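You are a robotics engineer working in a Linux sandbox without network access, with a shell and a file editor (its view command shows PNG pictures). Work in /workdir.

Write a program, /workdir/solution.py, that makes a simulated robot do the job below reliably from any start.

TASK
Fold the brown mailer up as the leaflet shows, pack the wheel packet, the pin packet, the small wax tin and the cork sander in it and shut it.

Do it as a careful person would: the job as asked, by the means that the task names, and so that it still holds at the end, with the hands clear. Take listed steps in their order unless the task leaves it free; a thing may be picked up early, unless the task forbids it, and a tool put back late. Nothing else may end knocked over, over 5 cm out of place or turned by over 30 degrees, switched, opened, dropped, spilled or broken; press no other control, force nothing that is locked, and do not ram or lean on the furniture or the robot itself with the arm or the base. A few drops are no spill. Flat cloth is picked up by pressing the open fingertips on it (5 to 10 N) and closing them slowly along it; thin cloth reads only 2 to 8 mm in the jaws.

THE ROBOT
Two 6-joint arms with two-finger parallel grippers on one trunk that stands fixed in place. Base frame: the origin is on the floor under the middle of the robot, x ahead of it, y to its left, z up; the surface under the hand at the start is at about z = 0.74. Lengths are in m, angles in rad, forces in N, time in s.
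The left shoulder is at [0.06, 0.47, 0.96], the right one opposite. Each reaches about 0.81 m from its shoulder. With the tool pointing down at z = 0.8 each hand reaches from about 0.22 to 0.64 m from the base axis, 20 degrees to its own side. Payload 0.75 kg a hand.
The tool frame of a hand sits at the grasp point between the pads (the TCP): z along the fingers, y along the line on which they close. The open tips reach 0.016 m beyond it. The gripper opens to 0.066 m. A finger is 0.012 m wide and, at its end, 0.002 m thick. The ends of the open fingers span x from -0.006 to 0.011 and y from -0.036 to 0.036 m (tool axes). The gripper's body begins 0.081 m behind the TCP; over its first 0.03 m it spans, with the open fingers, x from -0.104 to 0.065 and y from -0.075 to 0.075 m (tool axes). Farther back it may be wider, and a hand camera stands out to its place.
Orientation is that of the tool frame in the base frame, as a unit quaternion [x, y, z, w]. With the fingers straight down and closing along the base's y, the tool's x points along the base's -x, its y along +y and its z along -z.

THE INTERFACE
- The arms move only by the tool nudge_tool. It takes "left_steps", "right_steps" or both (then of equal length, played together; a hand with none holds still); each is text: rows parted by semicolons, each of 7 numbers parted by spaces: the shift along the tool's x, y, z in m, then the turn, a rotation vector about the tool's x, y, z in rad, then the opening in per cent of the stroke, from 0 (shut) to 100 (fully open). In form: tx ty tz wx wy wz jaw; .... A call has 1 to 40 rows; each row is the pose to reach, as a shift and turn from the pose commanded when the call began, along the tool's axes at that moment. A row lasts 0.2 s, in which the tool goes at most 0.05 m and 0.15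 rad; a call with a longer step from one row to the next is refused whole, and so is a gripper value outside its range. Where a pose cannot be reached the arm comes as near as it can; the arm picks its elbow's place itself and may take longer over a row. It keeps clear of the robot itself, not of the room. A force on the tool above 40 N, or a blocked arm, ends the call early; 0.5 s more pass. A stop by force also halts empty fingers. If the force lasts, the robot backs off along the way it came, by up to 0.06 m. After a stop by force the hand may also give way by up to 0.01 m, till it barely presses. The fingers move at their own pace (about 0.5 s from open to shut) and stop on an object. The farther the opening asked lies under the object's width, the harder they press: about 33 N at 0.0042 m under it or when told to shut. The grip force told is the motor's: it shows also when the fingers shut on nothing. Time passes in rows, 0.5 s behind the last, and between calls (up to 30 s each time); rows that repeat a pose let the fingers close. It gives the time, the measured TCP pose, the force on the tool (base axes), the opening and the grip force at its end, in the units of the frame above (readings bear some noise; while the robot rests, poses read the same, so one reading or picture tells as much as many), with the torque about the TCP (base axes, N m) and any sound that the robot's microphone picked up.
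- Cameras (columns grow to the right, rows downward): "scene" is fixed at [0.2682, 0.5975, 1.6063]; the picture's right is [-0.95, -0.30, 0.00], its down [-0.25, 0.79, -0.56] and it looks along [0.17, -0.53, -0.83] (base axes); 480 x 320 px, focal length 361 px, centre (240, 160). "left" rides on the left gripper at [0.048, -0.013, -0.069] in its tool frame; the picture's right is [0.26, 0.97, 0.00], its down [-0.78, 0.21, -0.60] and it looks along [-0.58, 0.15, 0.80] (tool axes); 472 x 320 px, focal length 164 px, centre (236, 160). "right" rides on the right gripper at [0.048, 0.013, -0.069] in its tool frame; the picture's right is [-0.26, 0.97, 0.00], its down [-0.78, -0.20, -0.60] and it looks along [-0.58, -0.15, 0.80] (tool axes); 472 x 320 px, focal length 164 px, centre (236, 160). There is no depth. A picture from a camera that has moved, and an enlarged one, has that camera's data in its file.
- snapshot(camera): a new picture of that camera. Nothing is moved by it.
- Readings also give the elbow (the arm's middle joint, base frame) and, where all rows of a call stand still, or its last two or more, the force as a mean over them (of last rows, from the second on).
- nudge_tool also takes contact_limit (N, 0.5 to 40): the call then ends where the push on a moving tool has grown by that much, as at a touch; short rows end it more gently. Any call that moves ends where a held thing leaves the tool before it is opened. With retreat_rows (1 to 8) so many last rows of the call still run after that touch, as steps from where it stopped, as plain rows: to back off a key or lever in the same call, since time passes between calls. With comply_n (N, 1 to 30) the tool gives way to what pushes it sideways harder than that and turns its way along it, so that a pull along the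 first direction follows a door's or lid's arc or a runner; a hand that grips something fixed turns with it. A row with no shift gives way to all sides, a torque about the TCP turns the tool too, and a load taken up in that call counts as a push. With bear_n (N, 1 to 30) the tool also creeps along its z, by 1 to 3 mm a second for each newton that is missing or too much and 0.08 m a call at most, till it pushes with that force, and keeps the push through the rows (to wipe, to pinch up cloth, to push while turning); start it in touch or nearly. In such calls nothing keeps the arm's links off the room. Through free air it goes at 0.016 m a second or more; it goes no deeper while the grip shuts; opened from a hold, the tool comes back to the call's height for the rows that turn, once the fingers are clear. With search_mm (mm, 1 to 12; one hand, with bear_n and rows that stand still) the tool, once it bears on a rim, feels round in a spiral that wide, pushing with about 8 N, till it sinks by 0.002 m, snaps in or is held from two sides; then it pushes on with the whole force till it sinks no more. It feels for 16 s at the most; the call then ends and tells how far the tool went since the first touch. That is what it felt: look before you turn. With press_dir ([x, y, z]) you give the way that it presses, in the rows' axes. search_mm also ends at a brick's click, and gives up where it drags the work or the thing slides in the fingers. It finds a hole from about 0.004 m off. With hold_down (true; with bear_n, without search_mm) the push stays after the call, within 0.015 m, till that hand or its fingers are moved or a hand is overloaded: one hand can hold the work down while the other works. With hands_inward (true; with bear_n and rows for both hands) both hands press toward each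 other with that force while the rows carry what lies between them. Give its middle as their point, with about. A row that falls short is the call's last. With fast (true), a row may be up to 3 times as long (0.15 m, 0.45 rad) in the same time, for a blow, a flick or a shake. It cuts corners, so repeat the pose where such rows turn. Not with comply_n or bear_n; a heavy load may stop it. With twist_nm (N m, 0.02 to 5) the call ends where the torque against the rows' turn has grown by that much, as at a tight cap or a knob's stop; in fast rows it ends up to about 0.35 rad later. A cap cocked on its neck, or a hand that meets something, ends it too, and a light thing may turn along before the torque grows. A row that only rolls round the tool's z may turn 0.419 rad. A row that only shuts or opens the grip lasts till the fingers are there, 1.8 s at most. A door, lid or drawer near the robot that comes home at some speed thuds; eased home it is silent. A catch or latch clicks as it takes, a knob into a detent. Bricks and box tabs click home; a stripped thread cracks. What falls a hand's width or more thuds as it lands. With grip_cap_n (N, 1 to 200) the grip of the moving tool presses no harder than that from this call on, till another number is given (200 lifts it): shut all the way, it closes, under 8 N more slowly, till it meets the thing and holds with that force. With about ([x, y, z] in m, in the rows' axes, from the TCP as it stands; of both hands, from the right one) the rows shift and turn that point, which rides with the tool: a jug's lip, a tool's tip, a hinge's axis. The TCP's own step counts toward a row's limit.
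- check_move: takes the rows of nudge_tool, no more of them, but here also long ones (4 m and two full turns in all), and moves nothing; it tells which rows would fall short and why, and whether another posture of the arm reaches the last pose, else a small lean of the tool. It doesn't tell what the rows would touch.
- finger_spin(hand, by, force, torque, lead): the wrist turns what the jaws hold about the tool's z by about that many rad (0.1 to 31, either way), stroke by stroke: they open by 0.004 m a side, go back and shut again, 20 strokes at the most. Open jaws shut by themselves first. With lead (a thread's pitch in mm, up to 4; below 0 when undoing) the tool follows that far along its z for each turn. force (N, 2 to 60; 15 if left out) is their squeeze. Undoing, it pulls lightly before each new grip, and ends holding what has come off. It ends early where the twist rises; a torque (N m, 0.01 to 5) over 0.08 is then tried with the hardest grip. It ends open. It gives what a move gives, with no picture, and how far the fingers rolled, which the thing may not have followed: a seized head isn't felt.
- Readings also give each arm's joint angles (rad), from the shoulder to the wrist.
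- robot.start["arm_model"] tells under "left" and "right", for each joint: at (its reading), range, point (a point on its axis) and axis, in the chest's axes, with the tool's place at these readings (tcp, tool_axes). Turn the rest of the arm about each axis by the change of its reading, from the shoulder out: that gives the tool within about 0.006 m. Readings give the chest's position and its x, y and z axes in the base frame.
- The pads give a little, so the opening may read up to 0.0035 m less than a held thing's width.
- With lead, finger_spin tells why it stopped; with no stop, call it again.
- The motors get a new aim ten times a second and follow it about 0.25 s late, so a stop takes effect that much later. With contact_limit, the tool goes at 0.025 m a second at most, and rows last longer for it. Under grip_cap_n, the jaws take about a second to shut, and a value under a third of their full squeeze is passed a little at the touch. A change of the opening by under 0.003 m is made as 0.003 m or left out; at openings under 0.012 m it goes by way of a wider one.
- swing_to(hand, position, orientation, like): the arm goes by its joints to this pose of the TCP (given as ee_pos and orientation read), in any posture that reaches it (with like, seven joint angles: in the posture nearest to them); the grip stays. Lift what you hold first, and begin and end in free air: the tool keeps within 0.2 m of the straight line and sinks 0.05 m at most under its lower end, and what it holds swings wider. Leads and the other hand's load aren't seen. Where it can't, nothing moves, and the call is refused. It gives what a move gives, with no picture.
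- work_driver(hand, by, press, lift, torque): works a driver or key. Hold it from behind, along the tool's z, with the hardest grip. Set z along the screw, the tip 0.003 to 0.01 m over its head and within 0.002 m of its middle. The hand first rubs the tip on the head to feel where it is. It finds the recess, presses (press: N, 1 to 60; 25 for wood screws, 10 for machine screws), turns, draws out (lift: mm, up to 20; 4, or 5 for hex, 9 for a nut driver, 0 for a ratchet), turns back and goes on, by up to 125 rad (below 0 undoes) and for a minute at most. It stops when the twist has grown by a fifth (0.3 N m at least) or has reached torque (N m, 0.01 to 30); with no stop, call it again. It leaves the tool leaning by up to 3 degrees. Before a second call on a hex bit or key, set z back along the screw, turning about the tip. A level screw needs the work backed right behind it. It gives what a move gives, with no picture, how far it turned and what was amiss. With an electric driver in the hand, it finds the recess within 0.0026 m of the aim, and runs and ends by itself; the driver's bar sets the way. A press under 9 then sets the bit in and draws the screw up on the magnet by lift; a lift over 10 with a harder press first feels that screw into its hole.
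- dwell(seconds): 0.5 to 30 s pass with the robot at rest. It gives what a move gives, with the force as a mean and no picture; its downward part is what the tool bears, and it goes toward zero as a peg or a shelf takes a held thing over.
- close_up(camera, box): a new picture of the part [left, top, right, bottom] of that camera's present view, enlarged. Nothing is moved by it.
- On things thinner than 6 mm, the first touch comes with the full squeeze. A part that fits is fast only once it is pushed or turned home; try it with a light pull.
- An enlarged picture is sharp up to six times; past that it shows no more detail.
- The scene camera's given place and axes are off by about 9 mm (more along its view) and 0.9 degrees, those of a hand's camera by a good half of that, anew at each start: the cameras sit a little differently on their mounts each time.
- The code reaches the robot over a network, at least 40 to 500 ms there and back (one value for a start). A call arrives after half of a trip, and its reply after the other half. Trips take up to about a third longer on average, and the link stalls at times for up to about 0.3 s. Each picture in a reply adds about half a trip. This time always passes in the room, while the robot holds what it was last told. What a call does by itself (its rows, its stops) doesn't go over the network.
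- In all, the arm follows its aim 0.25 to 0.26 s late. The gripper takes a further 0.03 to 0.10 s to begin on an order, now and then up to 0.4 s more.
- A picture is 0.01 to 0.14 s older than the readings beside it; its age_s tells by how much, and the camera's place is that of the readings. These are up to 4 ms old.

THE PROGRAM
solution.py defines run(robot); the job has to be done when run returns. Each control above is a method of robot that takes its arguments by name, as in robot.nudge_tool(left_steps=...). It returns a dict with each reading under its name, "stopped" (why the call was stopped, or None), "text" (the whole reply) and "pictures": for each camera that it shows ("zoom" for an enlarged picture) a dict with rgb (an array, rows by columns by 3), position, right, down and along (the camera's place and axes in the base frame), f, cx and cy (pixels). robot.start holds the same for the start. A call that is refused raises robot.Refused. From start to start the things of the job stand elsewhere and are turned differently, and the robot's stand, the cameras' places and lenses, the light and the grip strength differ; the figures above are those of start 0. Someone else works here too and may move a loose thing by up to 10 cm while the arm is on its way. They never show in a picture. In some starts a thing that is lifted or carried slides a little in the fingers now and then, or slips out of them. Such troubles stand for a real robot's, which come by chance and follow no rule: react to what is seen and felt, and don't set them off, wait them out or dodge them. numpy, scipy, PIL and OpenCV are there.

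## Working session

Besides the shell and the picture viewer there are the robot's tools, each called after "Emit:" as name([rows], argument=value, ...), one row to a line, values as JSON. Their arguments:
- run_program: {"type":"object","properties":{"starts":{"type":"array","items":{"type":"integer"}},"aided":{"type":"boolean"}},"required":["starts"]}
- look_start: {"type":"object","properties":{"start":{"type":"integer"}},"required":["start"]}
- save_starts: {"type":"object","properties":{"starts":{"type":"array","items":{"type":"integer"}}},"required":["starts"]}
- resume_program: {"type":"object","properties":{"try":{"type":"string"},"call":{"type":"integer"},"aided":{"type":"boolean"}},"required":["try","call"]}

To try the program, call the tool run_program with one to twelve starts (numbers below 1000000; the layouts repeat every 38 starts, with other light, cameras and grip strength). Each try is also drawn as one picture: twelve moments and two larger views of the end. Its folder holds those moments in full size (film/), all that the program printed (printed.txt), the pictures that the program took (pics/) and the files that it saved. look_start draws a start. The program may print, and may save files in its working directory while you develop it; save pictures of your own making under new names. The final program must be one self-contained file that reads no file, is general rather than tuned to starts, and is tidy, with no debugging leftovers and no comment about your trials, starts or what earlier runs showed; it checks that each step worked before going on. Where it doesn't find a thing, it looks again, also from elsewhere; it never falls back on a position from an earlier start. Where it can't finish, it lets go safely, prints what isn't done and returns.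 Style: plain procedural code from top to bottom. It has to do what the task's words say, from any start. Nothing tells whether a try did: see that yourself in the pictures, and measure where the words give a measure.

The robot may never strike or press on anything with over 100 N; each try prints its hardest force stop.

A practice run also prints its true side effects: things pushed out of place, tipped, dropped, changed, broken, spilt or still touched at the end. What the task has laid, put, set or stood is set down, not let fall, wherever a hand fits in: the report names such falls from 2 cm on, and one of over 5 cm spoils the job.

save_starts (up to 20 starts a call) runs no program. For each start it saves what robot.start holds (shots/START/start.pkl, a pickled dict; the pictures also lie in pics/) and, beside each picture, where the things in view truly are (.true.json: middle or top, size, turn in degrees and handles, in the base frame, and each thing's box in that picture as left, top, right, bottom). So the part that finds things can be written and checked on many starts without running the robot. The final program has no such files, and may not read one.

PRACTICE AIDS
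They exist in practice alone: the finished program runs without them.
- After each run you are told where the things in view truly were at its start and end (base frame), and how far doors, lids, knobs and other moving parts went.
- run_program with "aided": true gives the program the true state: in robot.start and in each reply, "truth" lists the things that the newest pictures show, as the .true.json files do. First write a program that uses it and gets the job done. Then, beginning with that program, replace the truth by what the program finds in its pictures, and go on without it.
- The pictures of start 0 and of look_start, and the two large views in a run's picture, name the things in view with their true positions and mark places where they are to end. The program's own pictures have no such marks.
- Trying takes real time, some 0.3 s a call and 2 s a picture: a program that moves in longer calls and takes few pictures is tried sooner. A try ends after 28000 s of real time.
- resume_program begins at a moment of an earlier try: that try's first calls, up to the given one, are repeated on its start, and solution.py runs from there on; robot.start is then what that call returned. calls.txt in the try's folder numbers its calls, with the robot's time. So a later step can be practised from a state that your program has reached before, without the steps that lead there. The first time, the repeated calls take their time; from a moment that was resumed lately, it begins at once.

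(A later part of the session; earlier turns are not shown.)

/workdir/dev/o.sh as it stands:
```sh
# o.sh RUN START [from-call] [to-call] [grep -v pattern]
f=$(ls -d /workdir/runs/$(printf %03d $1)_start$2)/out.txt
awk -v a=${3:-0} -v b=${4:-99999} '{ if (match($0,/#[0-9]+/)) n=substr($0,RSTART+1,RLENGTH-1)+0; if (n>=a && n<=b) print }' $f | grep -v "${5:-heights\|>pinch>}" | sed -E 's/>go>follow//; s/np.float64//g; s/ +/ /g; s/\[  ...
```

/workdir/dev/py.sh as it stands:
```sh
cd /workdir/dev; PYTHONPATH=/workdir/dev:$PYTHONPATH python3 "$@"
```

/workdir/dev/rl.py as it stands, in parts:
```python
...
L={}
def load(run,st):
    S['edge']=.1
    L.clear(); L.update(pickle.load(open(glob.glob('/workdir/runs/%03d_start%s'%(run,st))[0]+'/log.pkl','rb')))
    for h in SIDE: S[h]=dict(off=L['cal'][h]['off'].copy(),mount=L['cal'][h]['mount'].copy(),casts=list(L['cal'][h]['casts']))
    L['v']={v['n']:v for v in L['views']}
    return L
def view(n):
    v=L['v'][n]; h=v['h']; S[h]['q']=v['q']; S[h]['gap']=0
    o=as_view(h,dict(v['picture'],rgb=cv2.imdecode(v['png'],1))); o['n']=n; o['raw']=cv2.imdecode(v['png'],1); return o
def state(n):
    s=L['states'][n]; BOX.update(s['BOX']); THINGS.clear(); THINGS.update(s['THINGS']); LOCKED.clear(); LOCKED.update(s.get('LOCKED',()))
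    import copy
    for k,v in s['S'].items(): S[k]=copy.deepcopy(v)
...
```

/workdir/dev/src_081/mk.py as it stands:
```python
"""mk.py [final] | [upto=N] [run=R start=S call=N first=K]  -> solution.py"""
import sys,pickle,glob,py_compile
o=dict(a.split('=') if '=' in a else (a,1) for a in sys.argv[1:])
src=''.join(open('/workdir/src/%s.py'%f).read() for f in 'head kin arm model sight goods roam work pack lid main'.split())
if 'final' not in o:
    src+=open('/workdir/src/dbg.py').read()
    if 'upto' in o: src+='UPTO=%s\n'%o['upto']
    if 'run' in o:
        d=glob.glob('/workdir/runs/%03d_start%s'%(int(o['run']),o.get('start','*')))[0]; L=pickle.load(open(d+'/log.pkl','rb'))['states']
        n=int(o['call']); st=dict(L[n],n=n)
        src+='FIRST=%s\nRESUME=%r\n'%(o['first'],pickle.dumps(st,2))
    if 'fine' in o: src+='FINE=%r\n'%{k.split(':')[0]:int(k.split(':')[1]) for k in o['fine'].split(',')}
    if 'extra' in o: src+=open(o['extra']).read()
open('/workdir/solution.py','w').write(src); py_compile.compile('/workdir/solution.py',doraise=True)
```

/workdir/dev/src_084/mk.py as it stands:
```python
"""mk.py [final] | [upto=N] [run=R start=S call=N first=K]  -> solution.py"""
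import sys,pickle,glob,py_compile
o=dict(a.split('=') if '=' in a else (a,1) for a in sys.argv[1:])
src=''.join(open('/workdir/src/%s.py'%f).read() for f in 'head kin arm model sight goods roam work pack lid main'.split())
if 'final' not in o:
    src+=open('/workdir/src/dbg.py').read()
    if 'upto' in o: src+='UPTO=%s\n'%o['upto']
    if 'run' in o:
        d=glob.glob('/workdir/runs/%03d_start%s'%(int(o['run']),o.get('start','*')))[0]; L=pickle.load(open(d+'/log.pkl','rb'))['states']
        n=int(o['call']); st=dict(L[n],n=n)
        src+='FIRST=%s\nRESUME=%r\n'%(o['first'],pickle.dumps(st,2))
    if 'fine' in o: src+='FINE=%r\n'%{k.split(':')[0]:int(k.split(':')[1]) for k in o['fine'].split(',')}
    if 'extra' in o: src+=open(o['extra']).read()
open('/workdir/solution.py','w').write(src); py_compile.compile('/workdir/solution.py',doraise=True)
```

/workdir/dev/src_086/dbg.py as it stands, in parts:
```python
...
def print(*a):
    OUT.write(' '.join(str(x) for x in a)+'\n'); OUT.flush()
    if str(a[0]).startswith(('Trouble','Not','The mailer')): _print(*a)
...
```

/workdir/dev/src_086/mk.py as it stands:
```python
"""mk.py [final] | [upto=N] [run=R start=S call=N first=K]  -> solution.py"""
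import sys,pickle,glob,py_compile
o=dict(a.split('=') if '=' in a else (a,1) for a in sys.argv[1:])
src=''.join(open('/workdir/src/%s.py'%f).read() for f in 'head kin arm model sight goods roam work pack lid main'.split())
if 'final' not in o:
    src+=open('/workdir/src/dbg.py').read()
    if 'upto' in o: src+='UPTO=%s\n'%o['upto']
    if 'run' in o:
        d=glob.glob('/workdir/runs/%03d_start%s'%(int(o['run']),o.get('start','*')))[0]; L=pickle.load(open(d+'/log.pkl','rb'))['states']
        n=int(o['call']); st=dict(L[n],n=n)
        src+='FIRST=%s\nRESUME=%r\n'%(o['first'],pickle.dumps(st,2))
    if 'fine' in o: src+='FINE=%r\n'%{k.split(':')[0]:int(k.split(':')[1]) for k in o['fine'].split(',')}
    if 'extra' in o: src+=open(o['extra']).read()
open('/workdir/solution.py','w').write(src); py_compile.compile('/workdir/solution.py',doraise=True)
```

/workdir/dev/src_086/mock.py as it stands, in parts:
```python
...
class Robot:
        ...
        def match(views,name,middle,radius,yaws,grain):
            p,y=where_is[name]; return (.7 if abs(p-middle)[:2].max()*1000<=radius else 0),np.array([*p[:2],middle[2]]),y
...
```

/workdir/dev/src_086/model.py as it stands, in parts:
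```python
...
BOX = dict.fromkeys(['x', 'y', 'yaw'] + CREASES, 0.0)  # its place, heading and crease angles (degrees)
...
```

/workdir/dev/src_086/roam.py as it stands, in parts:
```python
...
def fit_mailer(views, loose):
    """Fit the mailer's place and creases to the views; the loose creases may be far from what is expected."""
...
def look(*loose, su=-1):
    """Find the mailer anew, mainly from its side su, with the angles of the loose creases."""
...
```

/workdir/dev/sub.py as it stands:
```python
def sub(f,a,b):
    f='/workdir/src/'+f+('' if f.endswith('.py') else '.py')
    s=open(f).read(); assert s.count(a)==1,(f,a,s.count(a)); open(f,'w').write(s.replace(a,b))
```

```bash
cd /workdir && W=170 dev/o.sh 84 14 338 392; W=170 dev/o.sh 84 25 300 322
```

```text
#341 LOOK ok (943, 18) 0.414 0.306 -112.0 | box -1 -7 1 y-0 t0 earFL=1(-0) earBL=7
 #343 approach l [-177.1 88.2 52.5] F1,-3,2 g0.0 | box -1 -7 1 y1 t0 
 #344 approach l [-149.7 83.6 36.2] F-6,7,-3 g0.0 | box -1 -7 1 y1 t0 
 #345 approach l [-127.8 76.1 16.3] F-4,7,-3 g0.0 | box -1 -7 1 y1 t0 
 #346 approach l [-127.2 75.1 14.7] F-3,7,-4 g0.0 | box -1 -7 1 y1 t0 
 #347 follow l [-60.9 33. 23.9] F2,-4,1 g0.0 | box -1 -7 1 y1 t0 earBL=144 back=76 
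 #348 follow l [-109.8 24.2 24.4] F3,-5,1 g0.0 | box -1 -7 1 y1 t0 earBL=79 
 #349 away l [-154.9 21.6 77.9] F1,0,-2 g0.0 | box -1 -7 1 y1 t0 
 #351 approach l [-100.8 -81.9 32.9] F0,0,1 g55.0 | box -1 -7 1 y1 t0 
 #352 approach l [-102.4 -76.6 30.5] F1,-4,0 g55.0 | box -1 -7 1 y1 t0 
 #353 approach l [-102.5 -70.8 31.6] F1,-3,1 g55.0 | box -1 -7 1 y1 t0 
 #354 follow l [-53.9 -44.6 31.6] F-2,5,-3 g26.1 | box -1 -6 1 y-0 t0 earFL=151 front=93 
 #355 follow l [-93.9 -42.1 31.1] F-2,6,0 g64.0 | box -1 -9 5 y1 t1 earFL=68 front=91 
 #356 away l [-90.7 -42.8 88.3] F0,0,1 g63.2 | box -1 -9 1 y1 t0 row 5 (left): the held thing left the tool; 
 #358 away l [-90.2 -44.3 100.3] F0,0,-3 g63.2 | box -1 -9 1 y1 t0 
#364 LOOK ok (962, 51) 0.412 0.308 -111.2 | box -1 -6 1 y0 t0 earFL=66 earBL=79
 #366 approach l [-101.4 -83.6 29.8] F0,2,2 g55.0 | box -1 -6 1 y0 t0 
 #367 approach l [-102.6 -74.4 30.8] F0,-4,0 g55.0 | box -1 -6 1 y0 t0 
 #368 approach l [-103. -70. 31.] F0,-4,1 g55.0 | box -1 -6 1 y0 t0 
 #369 follow l [-54. -45.7 31.7] F0,5,0 g28.9 | box -1 -6 1 y0 t0 earFL=147 front=88 
 #370 follow l [-87.8 -42.2 30.9] F1,4,0 g65.5 | box -2 -11 5 y2 t1 earFL=75 innerR=2 outerR=-2 front=91 
 #371 away l [-91.2 -43.3 85. ] F0,0,0 g62.8 | box -1 -10 1 y1 t0 earFL=67 outerR=-0 row 4 (left): the held thing left the tool; 
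 #373 away l [-91.6 -42.7 101.8] F0,0,-3 g62.8 | box -1 -10 1 y1 t0 
#379 LOOK ok (966, 43) 0.409 0.310 -110.3 | box -0 -7 1 y0 t0 earFL=66 earBL=79
 #381 approach l [-101.5 -82.4 31. ] F0,2,1 g54.6 | box -0 -7 1 y0 t0 
 #382 approach l [-102.2 -73.6 31.9] F1,-4,1 g54.6 | box -0 -7 1 y0 t0 
 #383 approach l [-102.4 -68.9 32.1] F0,-3,1 g54.6 | box -0 -7 1 y0 t0 
 #384 follow l [-53.5 -45.5 33.2] F-1,5,-2 g28.1 | box -0 -7 1 y0 t0 earFL=148 front=90 
 #385 follow l [-90.6 -43.4 33.4] F0,4,-2 g63.6 | box -1 -6 1 y0 t0 earFL=86 front=86 
 #386 away l [-92. -43.4 101.9] F0,0,-3 g63.6 | box -1 -6 1 y0 t0 
#392 LOOK ok (916, 29) 0.409 0.310 -110.4 | box -1 -6 1 y0 t0 earFL=87 earBL=79
#392 STEP start_side -1 (0.41, 0.31, -124)
 #300 approach l [-149.2 81.8 37.2] F-5,9,-3 g0.0 | box 0 -1 1 y-0 t0 
 #301 approach l [-127.7 74.3 16.6] F-5,8,-3 g0.0 | box 0 -1 1 y-0 t0 
 #302 approach l [-126.9 74.6 16.2] F3,-7,2 g0.0 | box 0 -1 1 y-0 t0 
 #303 follow l [-60.8 32.5 20.4] F1,-4,2 g0.0 | box 1 -1 1 y-0 t0 earBL=146 back=79 
 #304 follow l [-109.6 23.1 22. ] F2,-5,1 g0.0 | box 1 -1 1 y-0 t0 earBL=82 
 #305 away l [-153.9 23.1 74.7] F0,0,-3 g0.0 | box 1 -1 1 y-0 t0 
 #307 approach l [-102.1 -80.9 31.9] F0,0,2 g55.2 | box 1 -1 1 y-0 t0 
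 #308 approach l [-102.4 -74.2 31.4] F0,-5,1 g55.2 | box 1 -1 1 y-0 t0 
 #309 approach l [-102.7 -69.3 31.1] F0,-4,1 g55.2 | box 1 -1 1 y-0 t0 
 #310 follow l [-54.3 -45.6 30.5] F0,5,-2 g27.8 | box 1 0 1 y-0 t0 earFL=148 front=88 
 #311 follow l [-77.2 -43.8 29. ] F9,4,0 g66.0 | box 1 -5 2 y1 t1 earFL=90 innerR=2 outerR=-3 front=86 
 #312 away l [-90.4 -44.3 82. ] F0,0,1 g61.9 | box -1 -7 1 y2 t0 earFL=68 outerR=-1 front=92 row 4 (left): the held thing left the tool; 
 #314 away l [-91.8 -45. 99. ] F0,0,-4 g61.9 | box -1 -7 1 y2 t0 
#320 LOOK ok (963, 35) 0.411 0.310 -110.1 | box 1 -1 1 y0 t0 earFL=67 earBL=81
 #322 approach l [-101.9 -83.3 31. ] F0,1,2 g55.0 | box 1 -1 1 y0 t0 
```

```bash
cd /workdir && cat > /tmp/e3.py <<'E'
from rl import *
import os,re
from multiprocessing import Pool
def one(d):
    run,st=re.match(r'.*/(\d+)_start(\d+)',d).groups()
    out=[]
    try: load(int(run),st)
    except Exception as e: return out
    prev=None; pre=None
    for f in L['fits']:
        k=f['views'][-1]; loose=list(f['loose'])
        if len(loose)!=2 or not loose[0].startswith('earB') or not loose[1].startswith('earF') or k not in L['states'] or k==prev: continue
        prev=k
        after=f['expected'][loose[1]]>80 or f['expected'][loose[0]]>80
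        if not after: pre=f['got']; continue
        if pre is None: continue
        state(k); vs=[view(i) for i in f['views']]
        BOX.update(f['expected']); BOX.update({n:pre[n] for n in loose})
        ms=[]; s0=scan
        def sc(*a): r=s0(*a); ms.append(round(r)); return r
        globals_=fit_mailer.__globals__; globals_['scan']=sc
        ok=fit_mailer(vs,loose); globals_['scan']=s0
        out.append((run,st,k,len(vs),bool(ok),[(n,round(pre[n]),round(BOX[n]),round(f['got'][n])) for n in loose],ms[-2:]))
    return out
ds=sorted(d for d in glob.glob('/workdir/runs/*') if os.path.exists(d+'/log.pkl') and int(d.split('/')[-1][:3])>=76)
with Pool(2) as p: R=sum(p.map(one,ds,1),[])
print(len(R))
for r in R:
    if not r[4] or any(abs(x[2]-x[3])>6 for x in r[5]): print(r)
for j in (0,1):
  for s in 'LR': print(j,s,sorted(r[6][j] for r in R if r[5][0][0][-1]==s))
E
time dev/py.sh /tmp/e3.py
```

```text
68
('088', '1015', 502, 2, False, [('earBR', -23, 83, 83), ('earFR', -28, 5, 69)], [437, 26])
('088', '1015', 505, 3, True, [('earBR', -23, 83, 83), ('earFR', -28, 5, 80)], [527, -23])
0 L [238, 356, 379, 480, 492, 494, 498, 501, 507, 520, 530, 544, 552, 556, 559, 586, 588, 589, 592, 593, 595, 608, 640, 642, 644, 653, 670, 673, 676, 692, 699, 710, 719, 721, 728, 729, 743]
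0 R [296, 327, 327, 339, 340, 347, 348, 356, 372, 373, 386, 393, 398, 404, 424, 429, 437, 439, 450, 451, 456, 460, 460, 462, 465, 486, 527, 528, 530, 568, 583]
1 L [257, 287, 308, 375, 384, 413, 447, 451, 454, 455, 462, 464, 468, 468, 471, 471, 488, 504, 519, 526, 528, 530, 533, 568, 570, 578, 585, 586, 588, 596, 611, 626, 635, 646, 648, 732, 737]
1 R [-23, 26, 168, 240, 278, 295, 309, 315, 318, 324, 327, 328, 336, 337, 348, 356, 364, 370, 375, 381, 384, 388, 403, 404, 405, 418, 446, 446, 459, 466, 480]
real	1m9.109s
user	2m10.550s
sys	0m1.366s
```

```bash
cd /workdir && cat src/lid.py
```

```text
# ---------------------------------------------------------------- wings, flap and lid

def across(a, b, z):
    """The hand pointing along z, one fingertip at b and the other over or under a."""
    d = a - b
    d = d - UP * (d @ z) / z[2]
    return b + d / 2, frame(z, -d), np.linalg.norm(d) * 1000


def lid_angles(**angles):
    return {'back': BOX['back'], 'lid': BOX['lid'], **angles}


def twist_pose(su, angle, loose=0):
    """One finger in front of the lid, the other behind the wing."""
    wing = named('wing', su)
    angles = lid_angles(**{wing: angle})
    a = on_panel('lid', (su * np.interp(angle, [0, 40], [64, 55]), 185), angles, -10 - loose)
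    b = on_panel(wing, (su * 116, 186), angles, np.interp(angle, [0, 90], [13, 3]) + loose)
    return across(a, b, leaning(D(-su * 0.5, 1, 0), 24))


def wing_pose(su, angle):
    """One finger behind the lid, the other outside the wing."""
    wing = named('wing', su)
    angles, off = lid_angles(**{wing: angle}), 8 * np.cos(np.radians(angle / 2))
    a, b = on_panel('lid', (su * 56, 190), angles, off), on_panel(wing, (su * 112, 190), angles, off)
    inward, forward = np.interp(angle, [40, 110], [0.25, 0.45]), np.interp(angle, [40, 150], [0.24, 0])
    return across(a, b, unit(D(-su * inward, -forward, -1)))


def fold_wing(su):
    """Twist the wing half way in, then squeeze it flat onto the lid, so that it springs back square."""
    wing = named('wing', su)
    for _ in range(5):
        if BOX[wing] > 82:
            return
        hold_down(-su)
        if BOX[wing] < 35:
            approach(twist_pose(su, 0, 10), D(su * 0.05, 0, 0), 0.02)
            twist = [twist_pose(su, e) for e in range(0, 116, 5)]
            follow('left', twist + [twist_pose(su, e, 3) for e in range(100, 39, -10)])
            away('left', UP * 0.045 + D(0, -0.015, 0))
            away('left', D(su * 0.08, 0, 0))
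            BOX[wing] = 55
        else:
            approach(wing_pose(su, 35), D(su * 0.02, 0.025, 0), 0.02)
            follow('left', [wing_pose(su, e) for e in [*range(40, 173, 3), *range(160, 59, -10)]])
            away('left', D(su * 0.05, 0.03, 0.03))
            BOX[wing] = 92
        look(wing, su=su)
    raise Trouble('a wing would not stay in')


def crease_pose(lid, flap, jaw=0):
    """The fingers along the flap, their tips near its crease."""
    return panel_pose(('flap', (0, 238), (0, -1), -1), lid_angles(lid=lid, flap=flap), jaw)


def crease_flap():
    """Take the flap by its faces and bend it, so that it stays half folded."""
    for _ in range(4):
        if BOX['flap'] > 42:
            return
        hold_down(1, (88, -32), 30)
        start = BOX['lid'], BOX['flap']
        approach(crease_pose(*start, 40), D(-0.1, 0, 0), 0.02)
        pinch(CARD)
        lead([crease_pose(*row) for row in stages([start, (-6, max(20, start[1])), (-14, 60), (-16, 112)], 10)])
        grip('left', 20)
        follow('left', [crease_pose(*row, 24) for row in stages([(-16, 112), (-3, 55)], 10)])
        away('left', -aim('left')[1][:, 2] * 0.06)
        BOX['flap'] = 54
        look('lid', 'flap')
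    raise Trouble('the flap would not stay bent')


def flap_pose(lid, flap, tilt):
    """One fingertip on the flap, the other on the lid or behind it."""
    angles = lid_angles(lid=lid, flap=flap)
    b = on_panel('flap', (0, 254.3), angles, 0.5)
    R = frame(leaning(D(0, 1, 0), tilt), D(0, 1, 0))
    normal = D(*fold(angles)['lid'][0][:, 2])
    span = 1000 * (on_panel('lid', (0, 200), angles, 0.5) - b) @ normal / (R[:, 1] @ normal)
    gap = min(56, span + np.interp(flap, [40, 95], [20, 0]))
    return b + R[:, 1] * gap / 2000, R, gap


def shutting_pose(lid, v, z):
    """One fingertip on the lid, the other clear of the flap and the front wall."""
    a, b = on_panel('lid', (0, 194), lid_angles(lid=lid), 0.5), W(0, v, z)
    return (a + b) / 2, frame(np.cross(a - b, D(1, 0, 0)), a - b), np.linalg.norm(a - b) * 1000


FOLD_IN = [  # lid, flap, the hand's tilt
    (-3, 35, -18), (4, 60, -20), (12, 85, -24), (14, 105, -20), (14, 125, -13), (16, 125, -11)]
LOWER = [(52, 125, 24), (62, 125, 33), (69, 120, 38)]
SHUT = [(69, -44, 69), (73, -60, 70), (80, -78, 66), (87, -83, 60)]  # lid, and the place of the outer fingertip


def tuck_flap():
    """Squeeze the flap toward the lid and bring the lid down, so that the flap enters behind the front wall."""
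    hold_down(1, (88 if BOX['lid'] < 15 else 94, -32), 30)
    path = np.array(FOLD_IN, float)
    if BOX['lid'] > 8:
        path[:2, 1] = 50, 75
        path += np.outer(np.maximum(0, min(BOX['lid'], 48) + np.array([-4, 2, 4, 4, 0, 0]) - path[:, 0]), [1, 0, 1])
    P, R, jaw = flap_pose(*path[0])
    approach((P, R, jaw), -R[:, 2] * 0.03, 0.03)
    follow('left', [flap_pose(*row) for row in stages(path, 6)])
    BOX.update(lid=path[-1, 0], flap=120)
    park('right')
    follow('left', [flap_pose(*row) for row in stages([path[-1]] + LOWER, 6)])
    lower = UP * (aim('left')[0] - tip('left'))  # by which the lid holds the hand back
    poses = [flap_pose(*LOWER[-1])] * 4 + [shutting_pose(*row) for row in stages(SHUT, 5)]
    follow('left', [(P + lower, R, jaw) for P, R, jaw in poses])
    away('left', D(0, 0.02, 0.07))
    BOX.update(lid=85, flap=92)


def press_lid():
    """Push the tucked lid home with two fingertips."""
    P = W(0, -38, 62)
    R = handy('left', P, leaning(D(0, 1, 0), 5), D(1, 0, 0))
    travel('left', P + UP * 0.08, R, 40)
    follow('left', [(P + UP * z, R, 40) for z in np.arange(0.05, 0.001, -0.003)])
    press('left', 12)
    away('left', UP * 0.08)
    BOX.update(lid=90, flap=90)


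def shut_lid():
    """The lid springs half open unless the flap is inside the front wall."""
    for _ in range(6):
        tucked = BOX['lid'] > 60
        if tucked:
            press_lid()
        else:
            tuck_flap()
        look('lid', 'flap')
        if tucked and BOX['lid'] > 86:
            return
    raise Trouble('the lid would not stay shut')
```

```bash
cd /workdir && cat src/pack.py src/goods.py
```

```text
# ---------------------------------------------------------------- packing

SPOTS = {  # where each thing goes in the mailer, and the tilt that keeps the hand off the lid
    'small wax tin': (34, 24, 28), 'pin packet': (-26, 27, 28),
    'wheel packet': (-29.5, -18, 4), 'cork sander': (31.5, -17, 4)}


def bare_share(views, middle, radii):
    """How much of some rings round middle shows the bare table."""
    rings = np.array([(r * np.cos(a), r * np.sin(a), 0) for r in radii for a in np.arange(0, 6.28, 0.2)])
    return bare(views, middle + rings).mean()


def locate(views, name, middle, radius):
    """The score, place and heading of the thing's best match, at the height of what it lies on."""
    top = TABLE + GOODS[name][2] / 1000
    planes = [np.array([*middle[:2], top + z]) for z in (0, BOARD)]
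    _, place, yaw = best_of(match_thing(views, name, at, radius, range(0, 180, 10), 2) for at in planes)
    if in_mailer(place):
        levels = [CARD / 1000, LAYER]
    else:
        levels = [0 if bare_share(views, place, [0.04]) > 0.55 else BOARD]
    planes = [np.array([*place[:2], top + z]) for z in levels]
    return best_of(match_thing(views, name, at, 10, yaw + np.arange(-9, 10, 1.5), 1) for at in planes)


def spot_thing(name, middle, wide, turned):
    """Look for a thing round middle from three sides, widely or closely; gives its place and heading, or None."""
    h = 'left' if middle[1] > 0.05 else 'right'
    radius, distance, least = (WIDE, 0.32, 0.2) if wide else (120, 0.23, 0.35)
    park(OTHER[h])
    ways = [yawed(turn + turned) @ (middle - shoulder(h)) for turn in (0, 80, -80)]
    views = [view for way in ways for view in gaze(h, middle, way, 20, distance)]
    if not views:
        return None
    length, width, height = sorted(GOODS[name], reverse=True)
    lies, matches = [((length, width, height), 1)], []
    if name in THINGS and length != width and not wide:
        lies.append(((length, height, width), 0.8))  # it may have toppled onto its side
    for size, trust in lies:
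        GOODS[name] = size
        score, place, yaw = locate(views, name, middle, radius)
        matches.append((score * trust, place, yaw, size))
    score, place, yaw, GOODS[name] = best_of(matches)
    rival = {'cork sander': 'small wax tin', 'small wax tin': 'cork sander'}.get(name)
    if score < least or rival and match_thing(views, rival, place, 14, range(0, 180, 10), 1)[0] > score:
        return None
    return place, yaw


def find_thing(name):
    """Look where the thing was last, or else all over the table."""
    for turned in (0, 35):
        for part in (None, (0.4, -0.13), (0.38, 0.15), (0.4, -0.3), (0.38, 0.33), (0.4, -0.05)):
            rough = spot_thing(name, np.array([*part, TABLE]), True, turned) if part else THINGS.get(name)
            found = rough and spot_thing(name, rough[0], False, turned)
            if found:
                THINGS[name] = found
                return
    raise Trouble('the %s was not found' % name)


def grip_point(name):
    return THINGS[name][0] - UP * (GOODS[name][2] - 9) / 1000


def askew(name):
    """By how many degrees the thing is turned against the mailer."""
    return 0 if GOODS[name][0] == GOODS[name][1] else (THINGS[name][1] - BOX['yaw'] + 90) % 180 - 90


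def route(h, name, R0, ahead, P1, R1, width):
    """The poses that carry a thing from where it lies by way of ahead to P1, or None if the arm can't do that."""
    P0, turn = grip_point(name), turn_of(R1 @ R0.T)
    start = np.array([*P0[:2], max(ahead[2], P0[2] + 0.02)])
    aloft = [(start + (ahead - start) * s, rotv(turn * s) @ R0) for s in np.linspace(0, 1, 25)]
    points = [(P0, R0), *aloft, (P1, R1)]
    if not all(easy(h, *point) for point in points):
        return None
    if room(h, reading_for(h, P0, R0), min(66, width + 14), surroundings(h, name)) < 0.001:
        return None
    return [(*point, 0) for point in points]


def route_in(name):
    """How the left hand can put the thing into the mailer: gripped end to end, which will be along the mailer."""
    (u, v, tilt), (length, width, _) = SPOTS[name], GOODS[name]
    R1 = frame(leaning(D(0, 1, 0), tilt), D(1, 0, 0))
    under = [GOODS[other][2] for other in THINGS
             if other != name and within(top_face(other), (u, v), (length / 2, width / 2 - 2)).any()]
    ahead, P1 = W(u, min(v - 25 * (tilt > 10), 0), 82), W(u, v, CARD + max(under, default=0) + 8.5)
    turn = askew(name)
    for turn in (0, 40, -40, 80, -80) if length == width else (turn, turn - 180 * np.sign(turn)):
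        points = route('left', name, yawed(turn) @ R1, ahead, P1, R1, length)
        if points:
            return points, length
    return None


def route_over(name):
    """How the right hand can bring the thing to a bare place that the left hand reaches."""
    views = gaze('right', np.array([0.37, 0.1, TABLE]), np.array([0.5, 1, 0]), 30, 0.28)
    spots = [np.array([x, y, TABLE]) for y in (0.12, 0.14, 0.1, 0.16) for x in (0.35, 0.33, 0.37, 0.31, 0.39, 0.41)]
    spots = [spot for spot in spots if views and bare_share(views, spot, [0.015, 0.03, 0.045]) > 0.97]
    (length, width, _), yaw = GOODS[name], THINGS[name][1]
    tilts, closings, leans, askews = (10, 20, 0, 30), (90, -90, 0, 180), (90, -90), (0, 180, 30, 210, -30, 150)
    for tilt, closing, spot, lean, turn in product(tilts, closings, spots, leans, askews):
        R0 = frame(leaning(yawed(yaw + closing + lean)[:, 0], tilt), yawed(yaw + closing)[:, 0])
        R1, gripped = yawed(BOX['yaw'] + turn - yaw) @ R0, width if closing % 180 else length
        if easy('right', spot, R1):
            points = route('right', name, R0, spot + UP * 0.053, spot + UP * 0.0085, R1, gripped)
            if points:
                return points, gripped
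    return None


def reach_round(h, name, P, R, width):
    """Lower the open fingers round the thing; tells whether it still lay where it was found and they got beside it."""
    place, yaw = THINGS[name]
    travel(h, P - R[:, 2] * 0.05, R, min(66, width + 20))
    for short, spare, step in ((0.02, 20, 0.015), (0, 14, 0.008)):
        score, seen, _ = match_thing([snapshot(h)], name, place, 30, yaw + np.arange(-6, 7, 3), 1)
        if score < 0.2 or np.linalg.norm(seen - place) > 0.007:
            return False
        free = S[h]['f'][2]
        go(h, P - R[:, 2] * short, jaw=min(66, width + spare), step=step, learn=True)
    if tip(h)[2] > P[2] + 0.004 and S[h]['f'][2] > free + 6:  # a fingertip has landed on it
        return False
    go(h, P)
    return True


def move_thing(h, name, points, width):
    """Pick the thing up, carry it through the points and set it down; give up if it has moved or if it slips out."""
    (P, R, _), yaw = points[0], THINGS[name][1]
    park(OTHER[h])
    if not reach_round(h, name, P, R, width):
        go(h, P - R[:, 2] * 0.05, step=0.015)
        return
    if abs(grip(h, 0, 18) - width + 1.5) < 4 and follow(h, points[1:-1], 0.02, holding=True):
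        follow(h, points[-1:], 0.008, holding=True)
    P1, R1 = aim(h)
    top = points[-1][0][2] + (GOODS[name][2] - 9) / 1000
    THINGS[name] = np.array([*P1[:2], top]), yaw + np.degrees(turn_of(R1 @ R.T)[2])
    grip(h, min(66, width + 6), 18)
    away(h, -R1[:, 2] * 0.08)


def make_way():
    """Slide the mailer off a thing that lies too close to it."""
    c, B = box_frame()
    packed = [name for name in THINGS if in_mailer(THINGS[name][0])]
    move_mailer(1, (0.41, 0.42, 75) if BOX['y'] < 0.38 else (0.42, 0.34, 75))
    turn = box_frame()[1] @ B.T
    for name in packed:
        place, yaw = THINGS[name]
        THINGS[name] = W(0, 0, 0) + turn @ (place - c), yaw + np.degrees(turn_of(turn)[2])


def pack(name):
    """Move the thing, by way of the right hand if need be, till it is seen lying in the mailer."""
    for tries in range(9):
        find_thing(name)
        place, way_in = THINGS[name][0], route_in(name)
        tidy = within(place, SPOTS[name][:2], (14, 10)) and abs(askew(name)) < 15
        if in_mailer(place) and (tidy or tries > 4 or not way_in):
            return
        way_over = None if way_in else route_over(name)
        if way_in:
            move_thing('left', name, *way_in)
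            look()
        elif way_over:
            move_thing('right', name, *way_over)
        else:
            make_way()
    raise Trouble('the %s would not go in' % name)


# ---------------------------------------------------------------- finding the goods

GOODS = {  # length, width and height as they lie, in mm
    'small wax tin': (40, 40, 17), 'pin packet': (56, 22, 18),
    'wheel packet': (52, 36, 18), 'cork sander': (48, 26, 18)}
THINGS = {}  # for each that has been found: the middle of its top face, and its heading
BOARD, LAYER = 0.016, 0.021  # how high the goods board is, and a layer of goods in the mailer
WIDE = 200  # how far a wide search reaches, in mm


def within(X, middle, reach):
    """Which of the points X lie within reach (mm along u and v) of a place in the mailer's frame."""
    return (np.abs((X - W(*middle, 0)) @ box_frame()[1] * 1000)[..., :2] < reach).all(-1)


def in_mailer(X):
    return within(X, (0, 0), (78, 50))


def top_face(name):
    place, yaw = THINGS[name]
    grid = np.stack(np.meshgrid(*[np.linspace(-0.5, 0.5, 7)] * 2, [0]), -1).reshape(-1, 3)
    return place + grid * GOODS[name] / 1000 @ yawed(yaw).T


def plan(views, name, X, grain):
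    """The views laid onto the level grid X: edges' doubled directions (as complex numbers) and the thing's colour."""
    edges, colour, count = 0, 0, 0
    for view in views:
        px = project(view, X).astype(np.float32)
        rgb = cv2.remap(view['rgb'], px[..., 0], px[..., 1], cv2.INTER_LINEAR)
        shown = cv2.erode(cv2.remap(view['table'], px[..., 0], px[..., 1], cv2.INTER_NEAREST), np.ones((3, 3)))
        down, across = np.gradient(np.sqrt(rgb), grain, axis=(0, 1))
        slope = across + 1j * down
        edges = edges + shown * (slope ** 2).sum(2) / ((np.abs(slope) ** 2).sum(2) + 0.3 ** 2)
        r, g, b = np.log(rgb + 10).transpose(2, 0, 1)
        blue, red, tan = b - g, r - g - np.abs(g - b), np.minimum(g - b, 2 * (r - g) + 0.3)
        like = {'wheel packet': blue, 'pin packet': red}.get(name, tan)
        colour, count = colour + shown * np.clip(like / 0.3, 0, 1), count + shown
    count = np.maximum(count, len(views) / 2)
    return edges / count, np.float32(colour / count)


def match_thing(views, name, middle, radius, yaws, grain):
    """The best match of the thing's top face in the level plane through middle: its score, place and heading."""
    steps = np.arange(-radius - 34, radius + 34.1, grain) / 1000
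    X = middle + np.stack(np.broadcast_arrays(steps[None], steps[:, None], 0), -1)
    edges, colour = plan(views, name, X, grain)
    allowed = (np.abs(X - middle).max(-1) <= radius / 1000) & (X[..., 0] > S['edge']) & (X[..., 0] < 0.6)
    if radius == WIDE:
        allowed &= ~in_mailer(X)
    length, width, _ = GOODS[name]
    grid = np.arange(-int(34 / grain), int(34 / grain) + 1) * grain
    best, pale = (0, middle, yaws[0]), 0.7 if len(views) == 1 else 0.65  # in glare or upside down it shows no colour
    for yaw in yaws if length != width else [0]:
        z = (grid[None] + 1j * grid[:, None]) * np.exp(-1j * np.radians(yaw))
        a, b = np.abs(z.real) - length / 2, np.abs(z.imag) - width / 2
        if length == width:
            out, normal = np.abs(z) - 18.5, z ** 2 / (np.abs(z) ** 2 + 1e-9)
        else:
            out, normal = np.maximum(a, b), np.sign(a - b)
        normal = normal * np.exp(2j * np.radians(yaw))
        score = np.clip(cv2.filter2D(colour, -1, (out < -3) / (out < -3).sum()) / 0.35, pale, 1) * allowed
        for side in ((a > b) & (z.real > 0), (a > b) & (z.real < 0), (a <= b) & (z.imag > 0), (a <= b) & (z.imag < 0)):
            rim = side * np.exp(-(out / max(1, grain)) ** 2)
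            kernel = rim * normal / rim.sum()
            fit = sum(cv2.filter2D(np.float32(part(edges)), -1, part(kernel)) for part in (np.real, np.imag))
            score = score * np.clip(fit + 0.05, 0, 1) ** 0.25
        if score.max() > best[0]:
            best = score.max(), X[np.unravel_index(score.argmax(), score.shape)], yaw
    return best
```

```bash
cd /workdir && cat > /tmp/e4.py <<'E'
from rl import *
import os,re
from multiprocessing import Pool
def one(d):
    run,st=re.match(r'.*/(\d+)_start(\d+)',d).groups()
    out=[]
    try: load(int(run),st)
    except Exception as e: return out
    prev=None; last=None
    for f in L['fits']:
        k=f['views'][-1]; loose=list(f['loose']); before=last
        if f['ok']: last=f['got']
        if not 0<len(loose)<4 or not f['ok'] or k not in L['states'] or before is None: continue
        if not any(n.startswith(('wing','flap','outer')) for n in loose): continue
        state(k); vs=[view(i) for i in f['views']]
        BOX.update(f['expected']); BOX.update({n:before[n] for n in loose})
        ms=[]; s0=scan
        def sc(*a): r=s0(*a); ms.append(round(r)); return r
        globals_=fit_mailer.__globals__; globals_['scan']=sc
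        ok=fit_mailer(vs,loose); globals_['scan']=s0
        out.append((run,st,k,len(vs),bool(ok),[(n,round(before[n]),round(f['expected'][n]),round(BOX[n]),round(f['got'][n])) for n in loose],ms[-len(loose):]))
    return out
ds=sorted(d for d in glob.glob('/workdir/runs/*') if os.path.exists(d+'/log.pkl') and int(d.split('/')[-1][:3])>=80)
with Pool(2) as p: R=sum(p.map(one,ds,1),[])
pickle.dump(R,open('/tmp/e4.pkl','wb'))
print(len(R))
for r in R:
    if any(abs(x[3]-x[4])>8 for x in r[5]) and not any(x[0]=='lid' and x[2]>60 for x in r[5]): print(r)
K={}
for r in R:
    for x,m in zip(r[5],r[6]): K.setdefault((x[0],x[2]),[]).append(m)
for k,v in sorted(K.items()):
    if len(v)>3: print(k,len(v),sorted(v)[:10],np.median(v))
E
time dev/py.sh /tmp/e4.py
```

```text
265
('081', '20', 1185, 2, True, [('lid', 0, 0, -1, -1), ('flap', -3, 54, 30, 54)], [2776, 488])
('081', '33', 1028, 2, True, [('wingL', 55, 92, 105, 96)], [181])
('081', '35', 1129, 2, True, [('wingL', 54, 92, 109, 125)], [81])
('084', '31', 1087, 2, False, [('wingL', 55, 92, 91, 100)], [3])
('flap', 54) 29 [236, 301, 380, 388, 397, 437, 451, 488, 494, 517] 552.0
('flap', 90) 29 [-15, -8, -6, -6, 15, 30, 30, 30, 31, 43] 56.0
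('flap', 92) 29 [-45, -9, -1, 0, 0, 8, 14, 26, 27, 38] 80.0
('lid', -1) 9 [2562, 2913, 3189, 3275, 3304, 3381, 3409, 3640, 4186] 3304.0
('lid', 0) 17 [1405, 2250, 2254, 2279, 2311, 2361, 2462, 2662, 2735, 2753] 2735.0
('lid', 85) 29 [54, 55, 107, 109, 126, 129, 152, 213, 229, 282] 401.0
('lid', 90) 29 [162, 166, 318, 328, 354, 371, 374, 411, 449, 456] 517.0
('outerL', 35) 32 [2026, 2155, 2187, 2225, 2247, 2358, 2370, 2398, 2401, 2404] 2828.0
('outerR', 35) 30 [981, 1173, 1505, 1512, 1515, 1609, 1662, 1677, 1688, 1697] 1834.5
('wingL', 55) 29 [102, 104, 145, 149, 152, 153, 169, 182, 184, 188] 232.0
('wingL', 92) 29 [3, 17, 54, 60, 61, 67, 81, 82, 93, 101] 132.0
('wingR', 55) 29 [461, 576, 609, 630, 657, 665, 688, 704, 706, 707] 772.0
('wingR', 92) 29 [97, 101, 163, 171, 174, 182, 183, 183, 195, 203] 232.0
real	3m23.922s
user	6m25.508s
sys	0m0.899s
```

```bash
cd /workdir && cp -r src dev/src_087 && cat > /tmp/s.py <<'E'
from sub import sub
sub('work','''    for _ in range(4):
        if min(BOX[back], BOX[front]) > 72:''','''    for _ in range(8):
        if min(BOX[back], BOX[front]) > 72:''')
sub('work','''            BOX[back] = 85
        if BOX[front] <= 72:
''','''        elif BOX[front] <= 72:
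''')
sub('work','''            BOX[front] = 86
        look(back, front, su=su)
''','''        look(back, front, su=su)  # an ear that is still out may show only its edge, so it is out till it is seen in
''')
sub('work','(su * 131, -86)','(su * 128, -86)')
E
dev/py.sh /tmp/s.py && sed -n '/^def fold_ears/,/^def tipped/p' src/work.py && python3 src/mk.py upto=9
```

```text
def fold_ears(su):
    """Bend both ears of a side far in, so that they spring back square."""
    back, front = named('earB', su), named('earF', su)
    for _ in range(8):
        if min(BOX[back], BOX[front]) > 72:
            return
        hold_down(-su, loose=(back, front))
        if BOX[back] <= 72:
            start = min(BOX[back], 0) - 15
            approach(back_ear_pose(su, start), D(su * 0.05, -0.05 * np.tan(np.radians(start)), 0.04))
            follow('left', [back_ear_pose(su, e) for e in [*np.arange(start, 166, 5), *range(150, 69, -10)]])
            away('left', -aim('left')[1][:, 2] * 0.07)
        elif BOX[front] <= 72:
            start = min(BOX[front], 0) - 5
            approach(front_ear_pose(su, start), D(0, -0.012, 0), 0.06)
            follow('left', [front_ear_pose(su, e) for e in [*np.arange(start, 167, 4), *range(150, 69, -10)]])
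            away('left', UP * 0.07)
        look(back, front, su=su)  # an ear that is still out may show only its edge, so it is out till it is seen in
    raise Trouble('the ears would not stay in')


def tipped_pose(su, wall, angle, drop=0):
```

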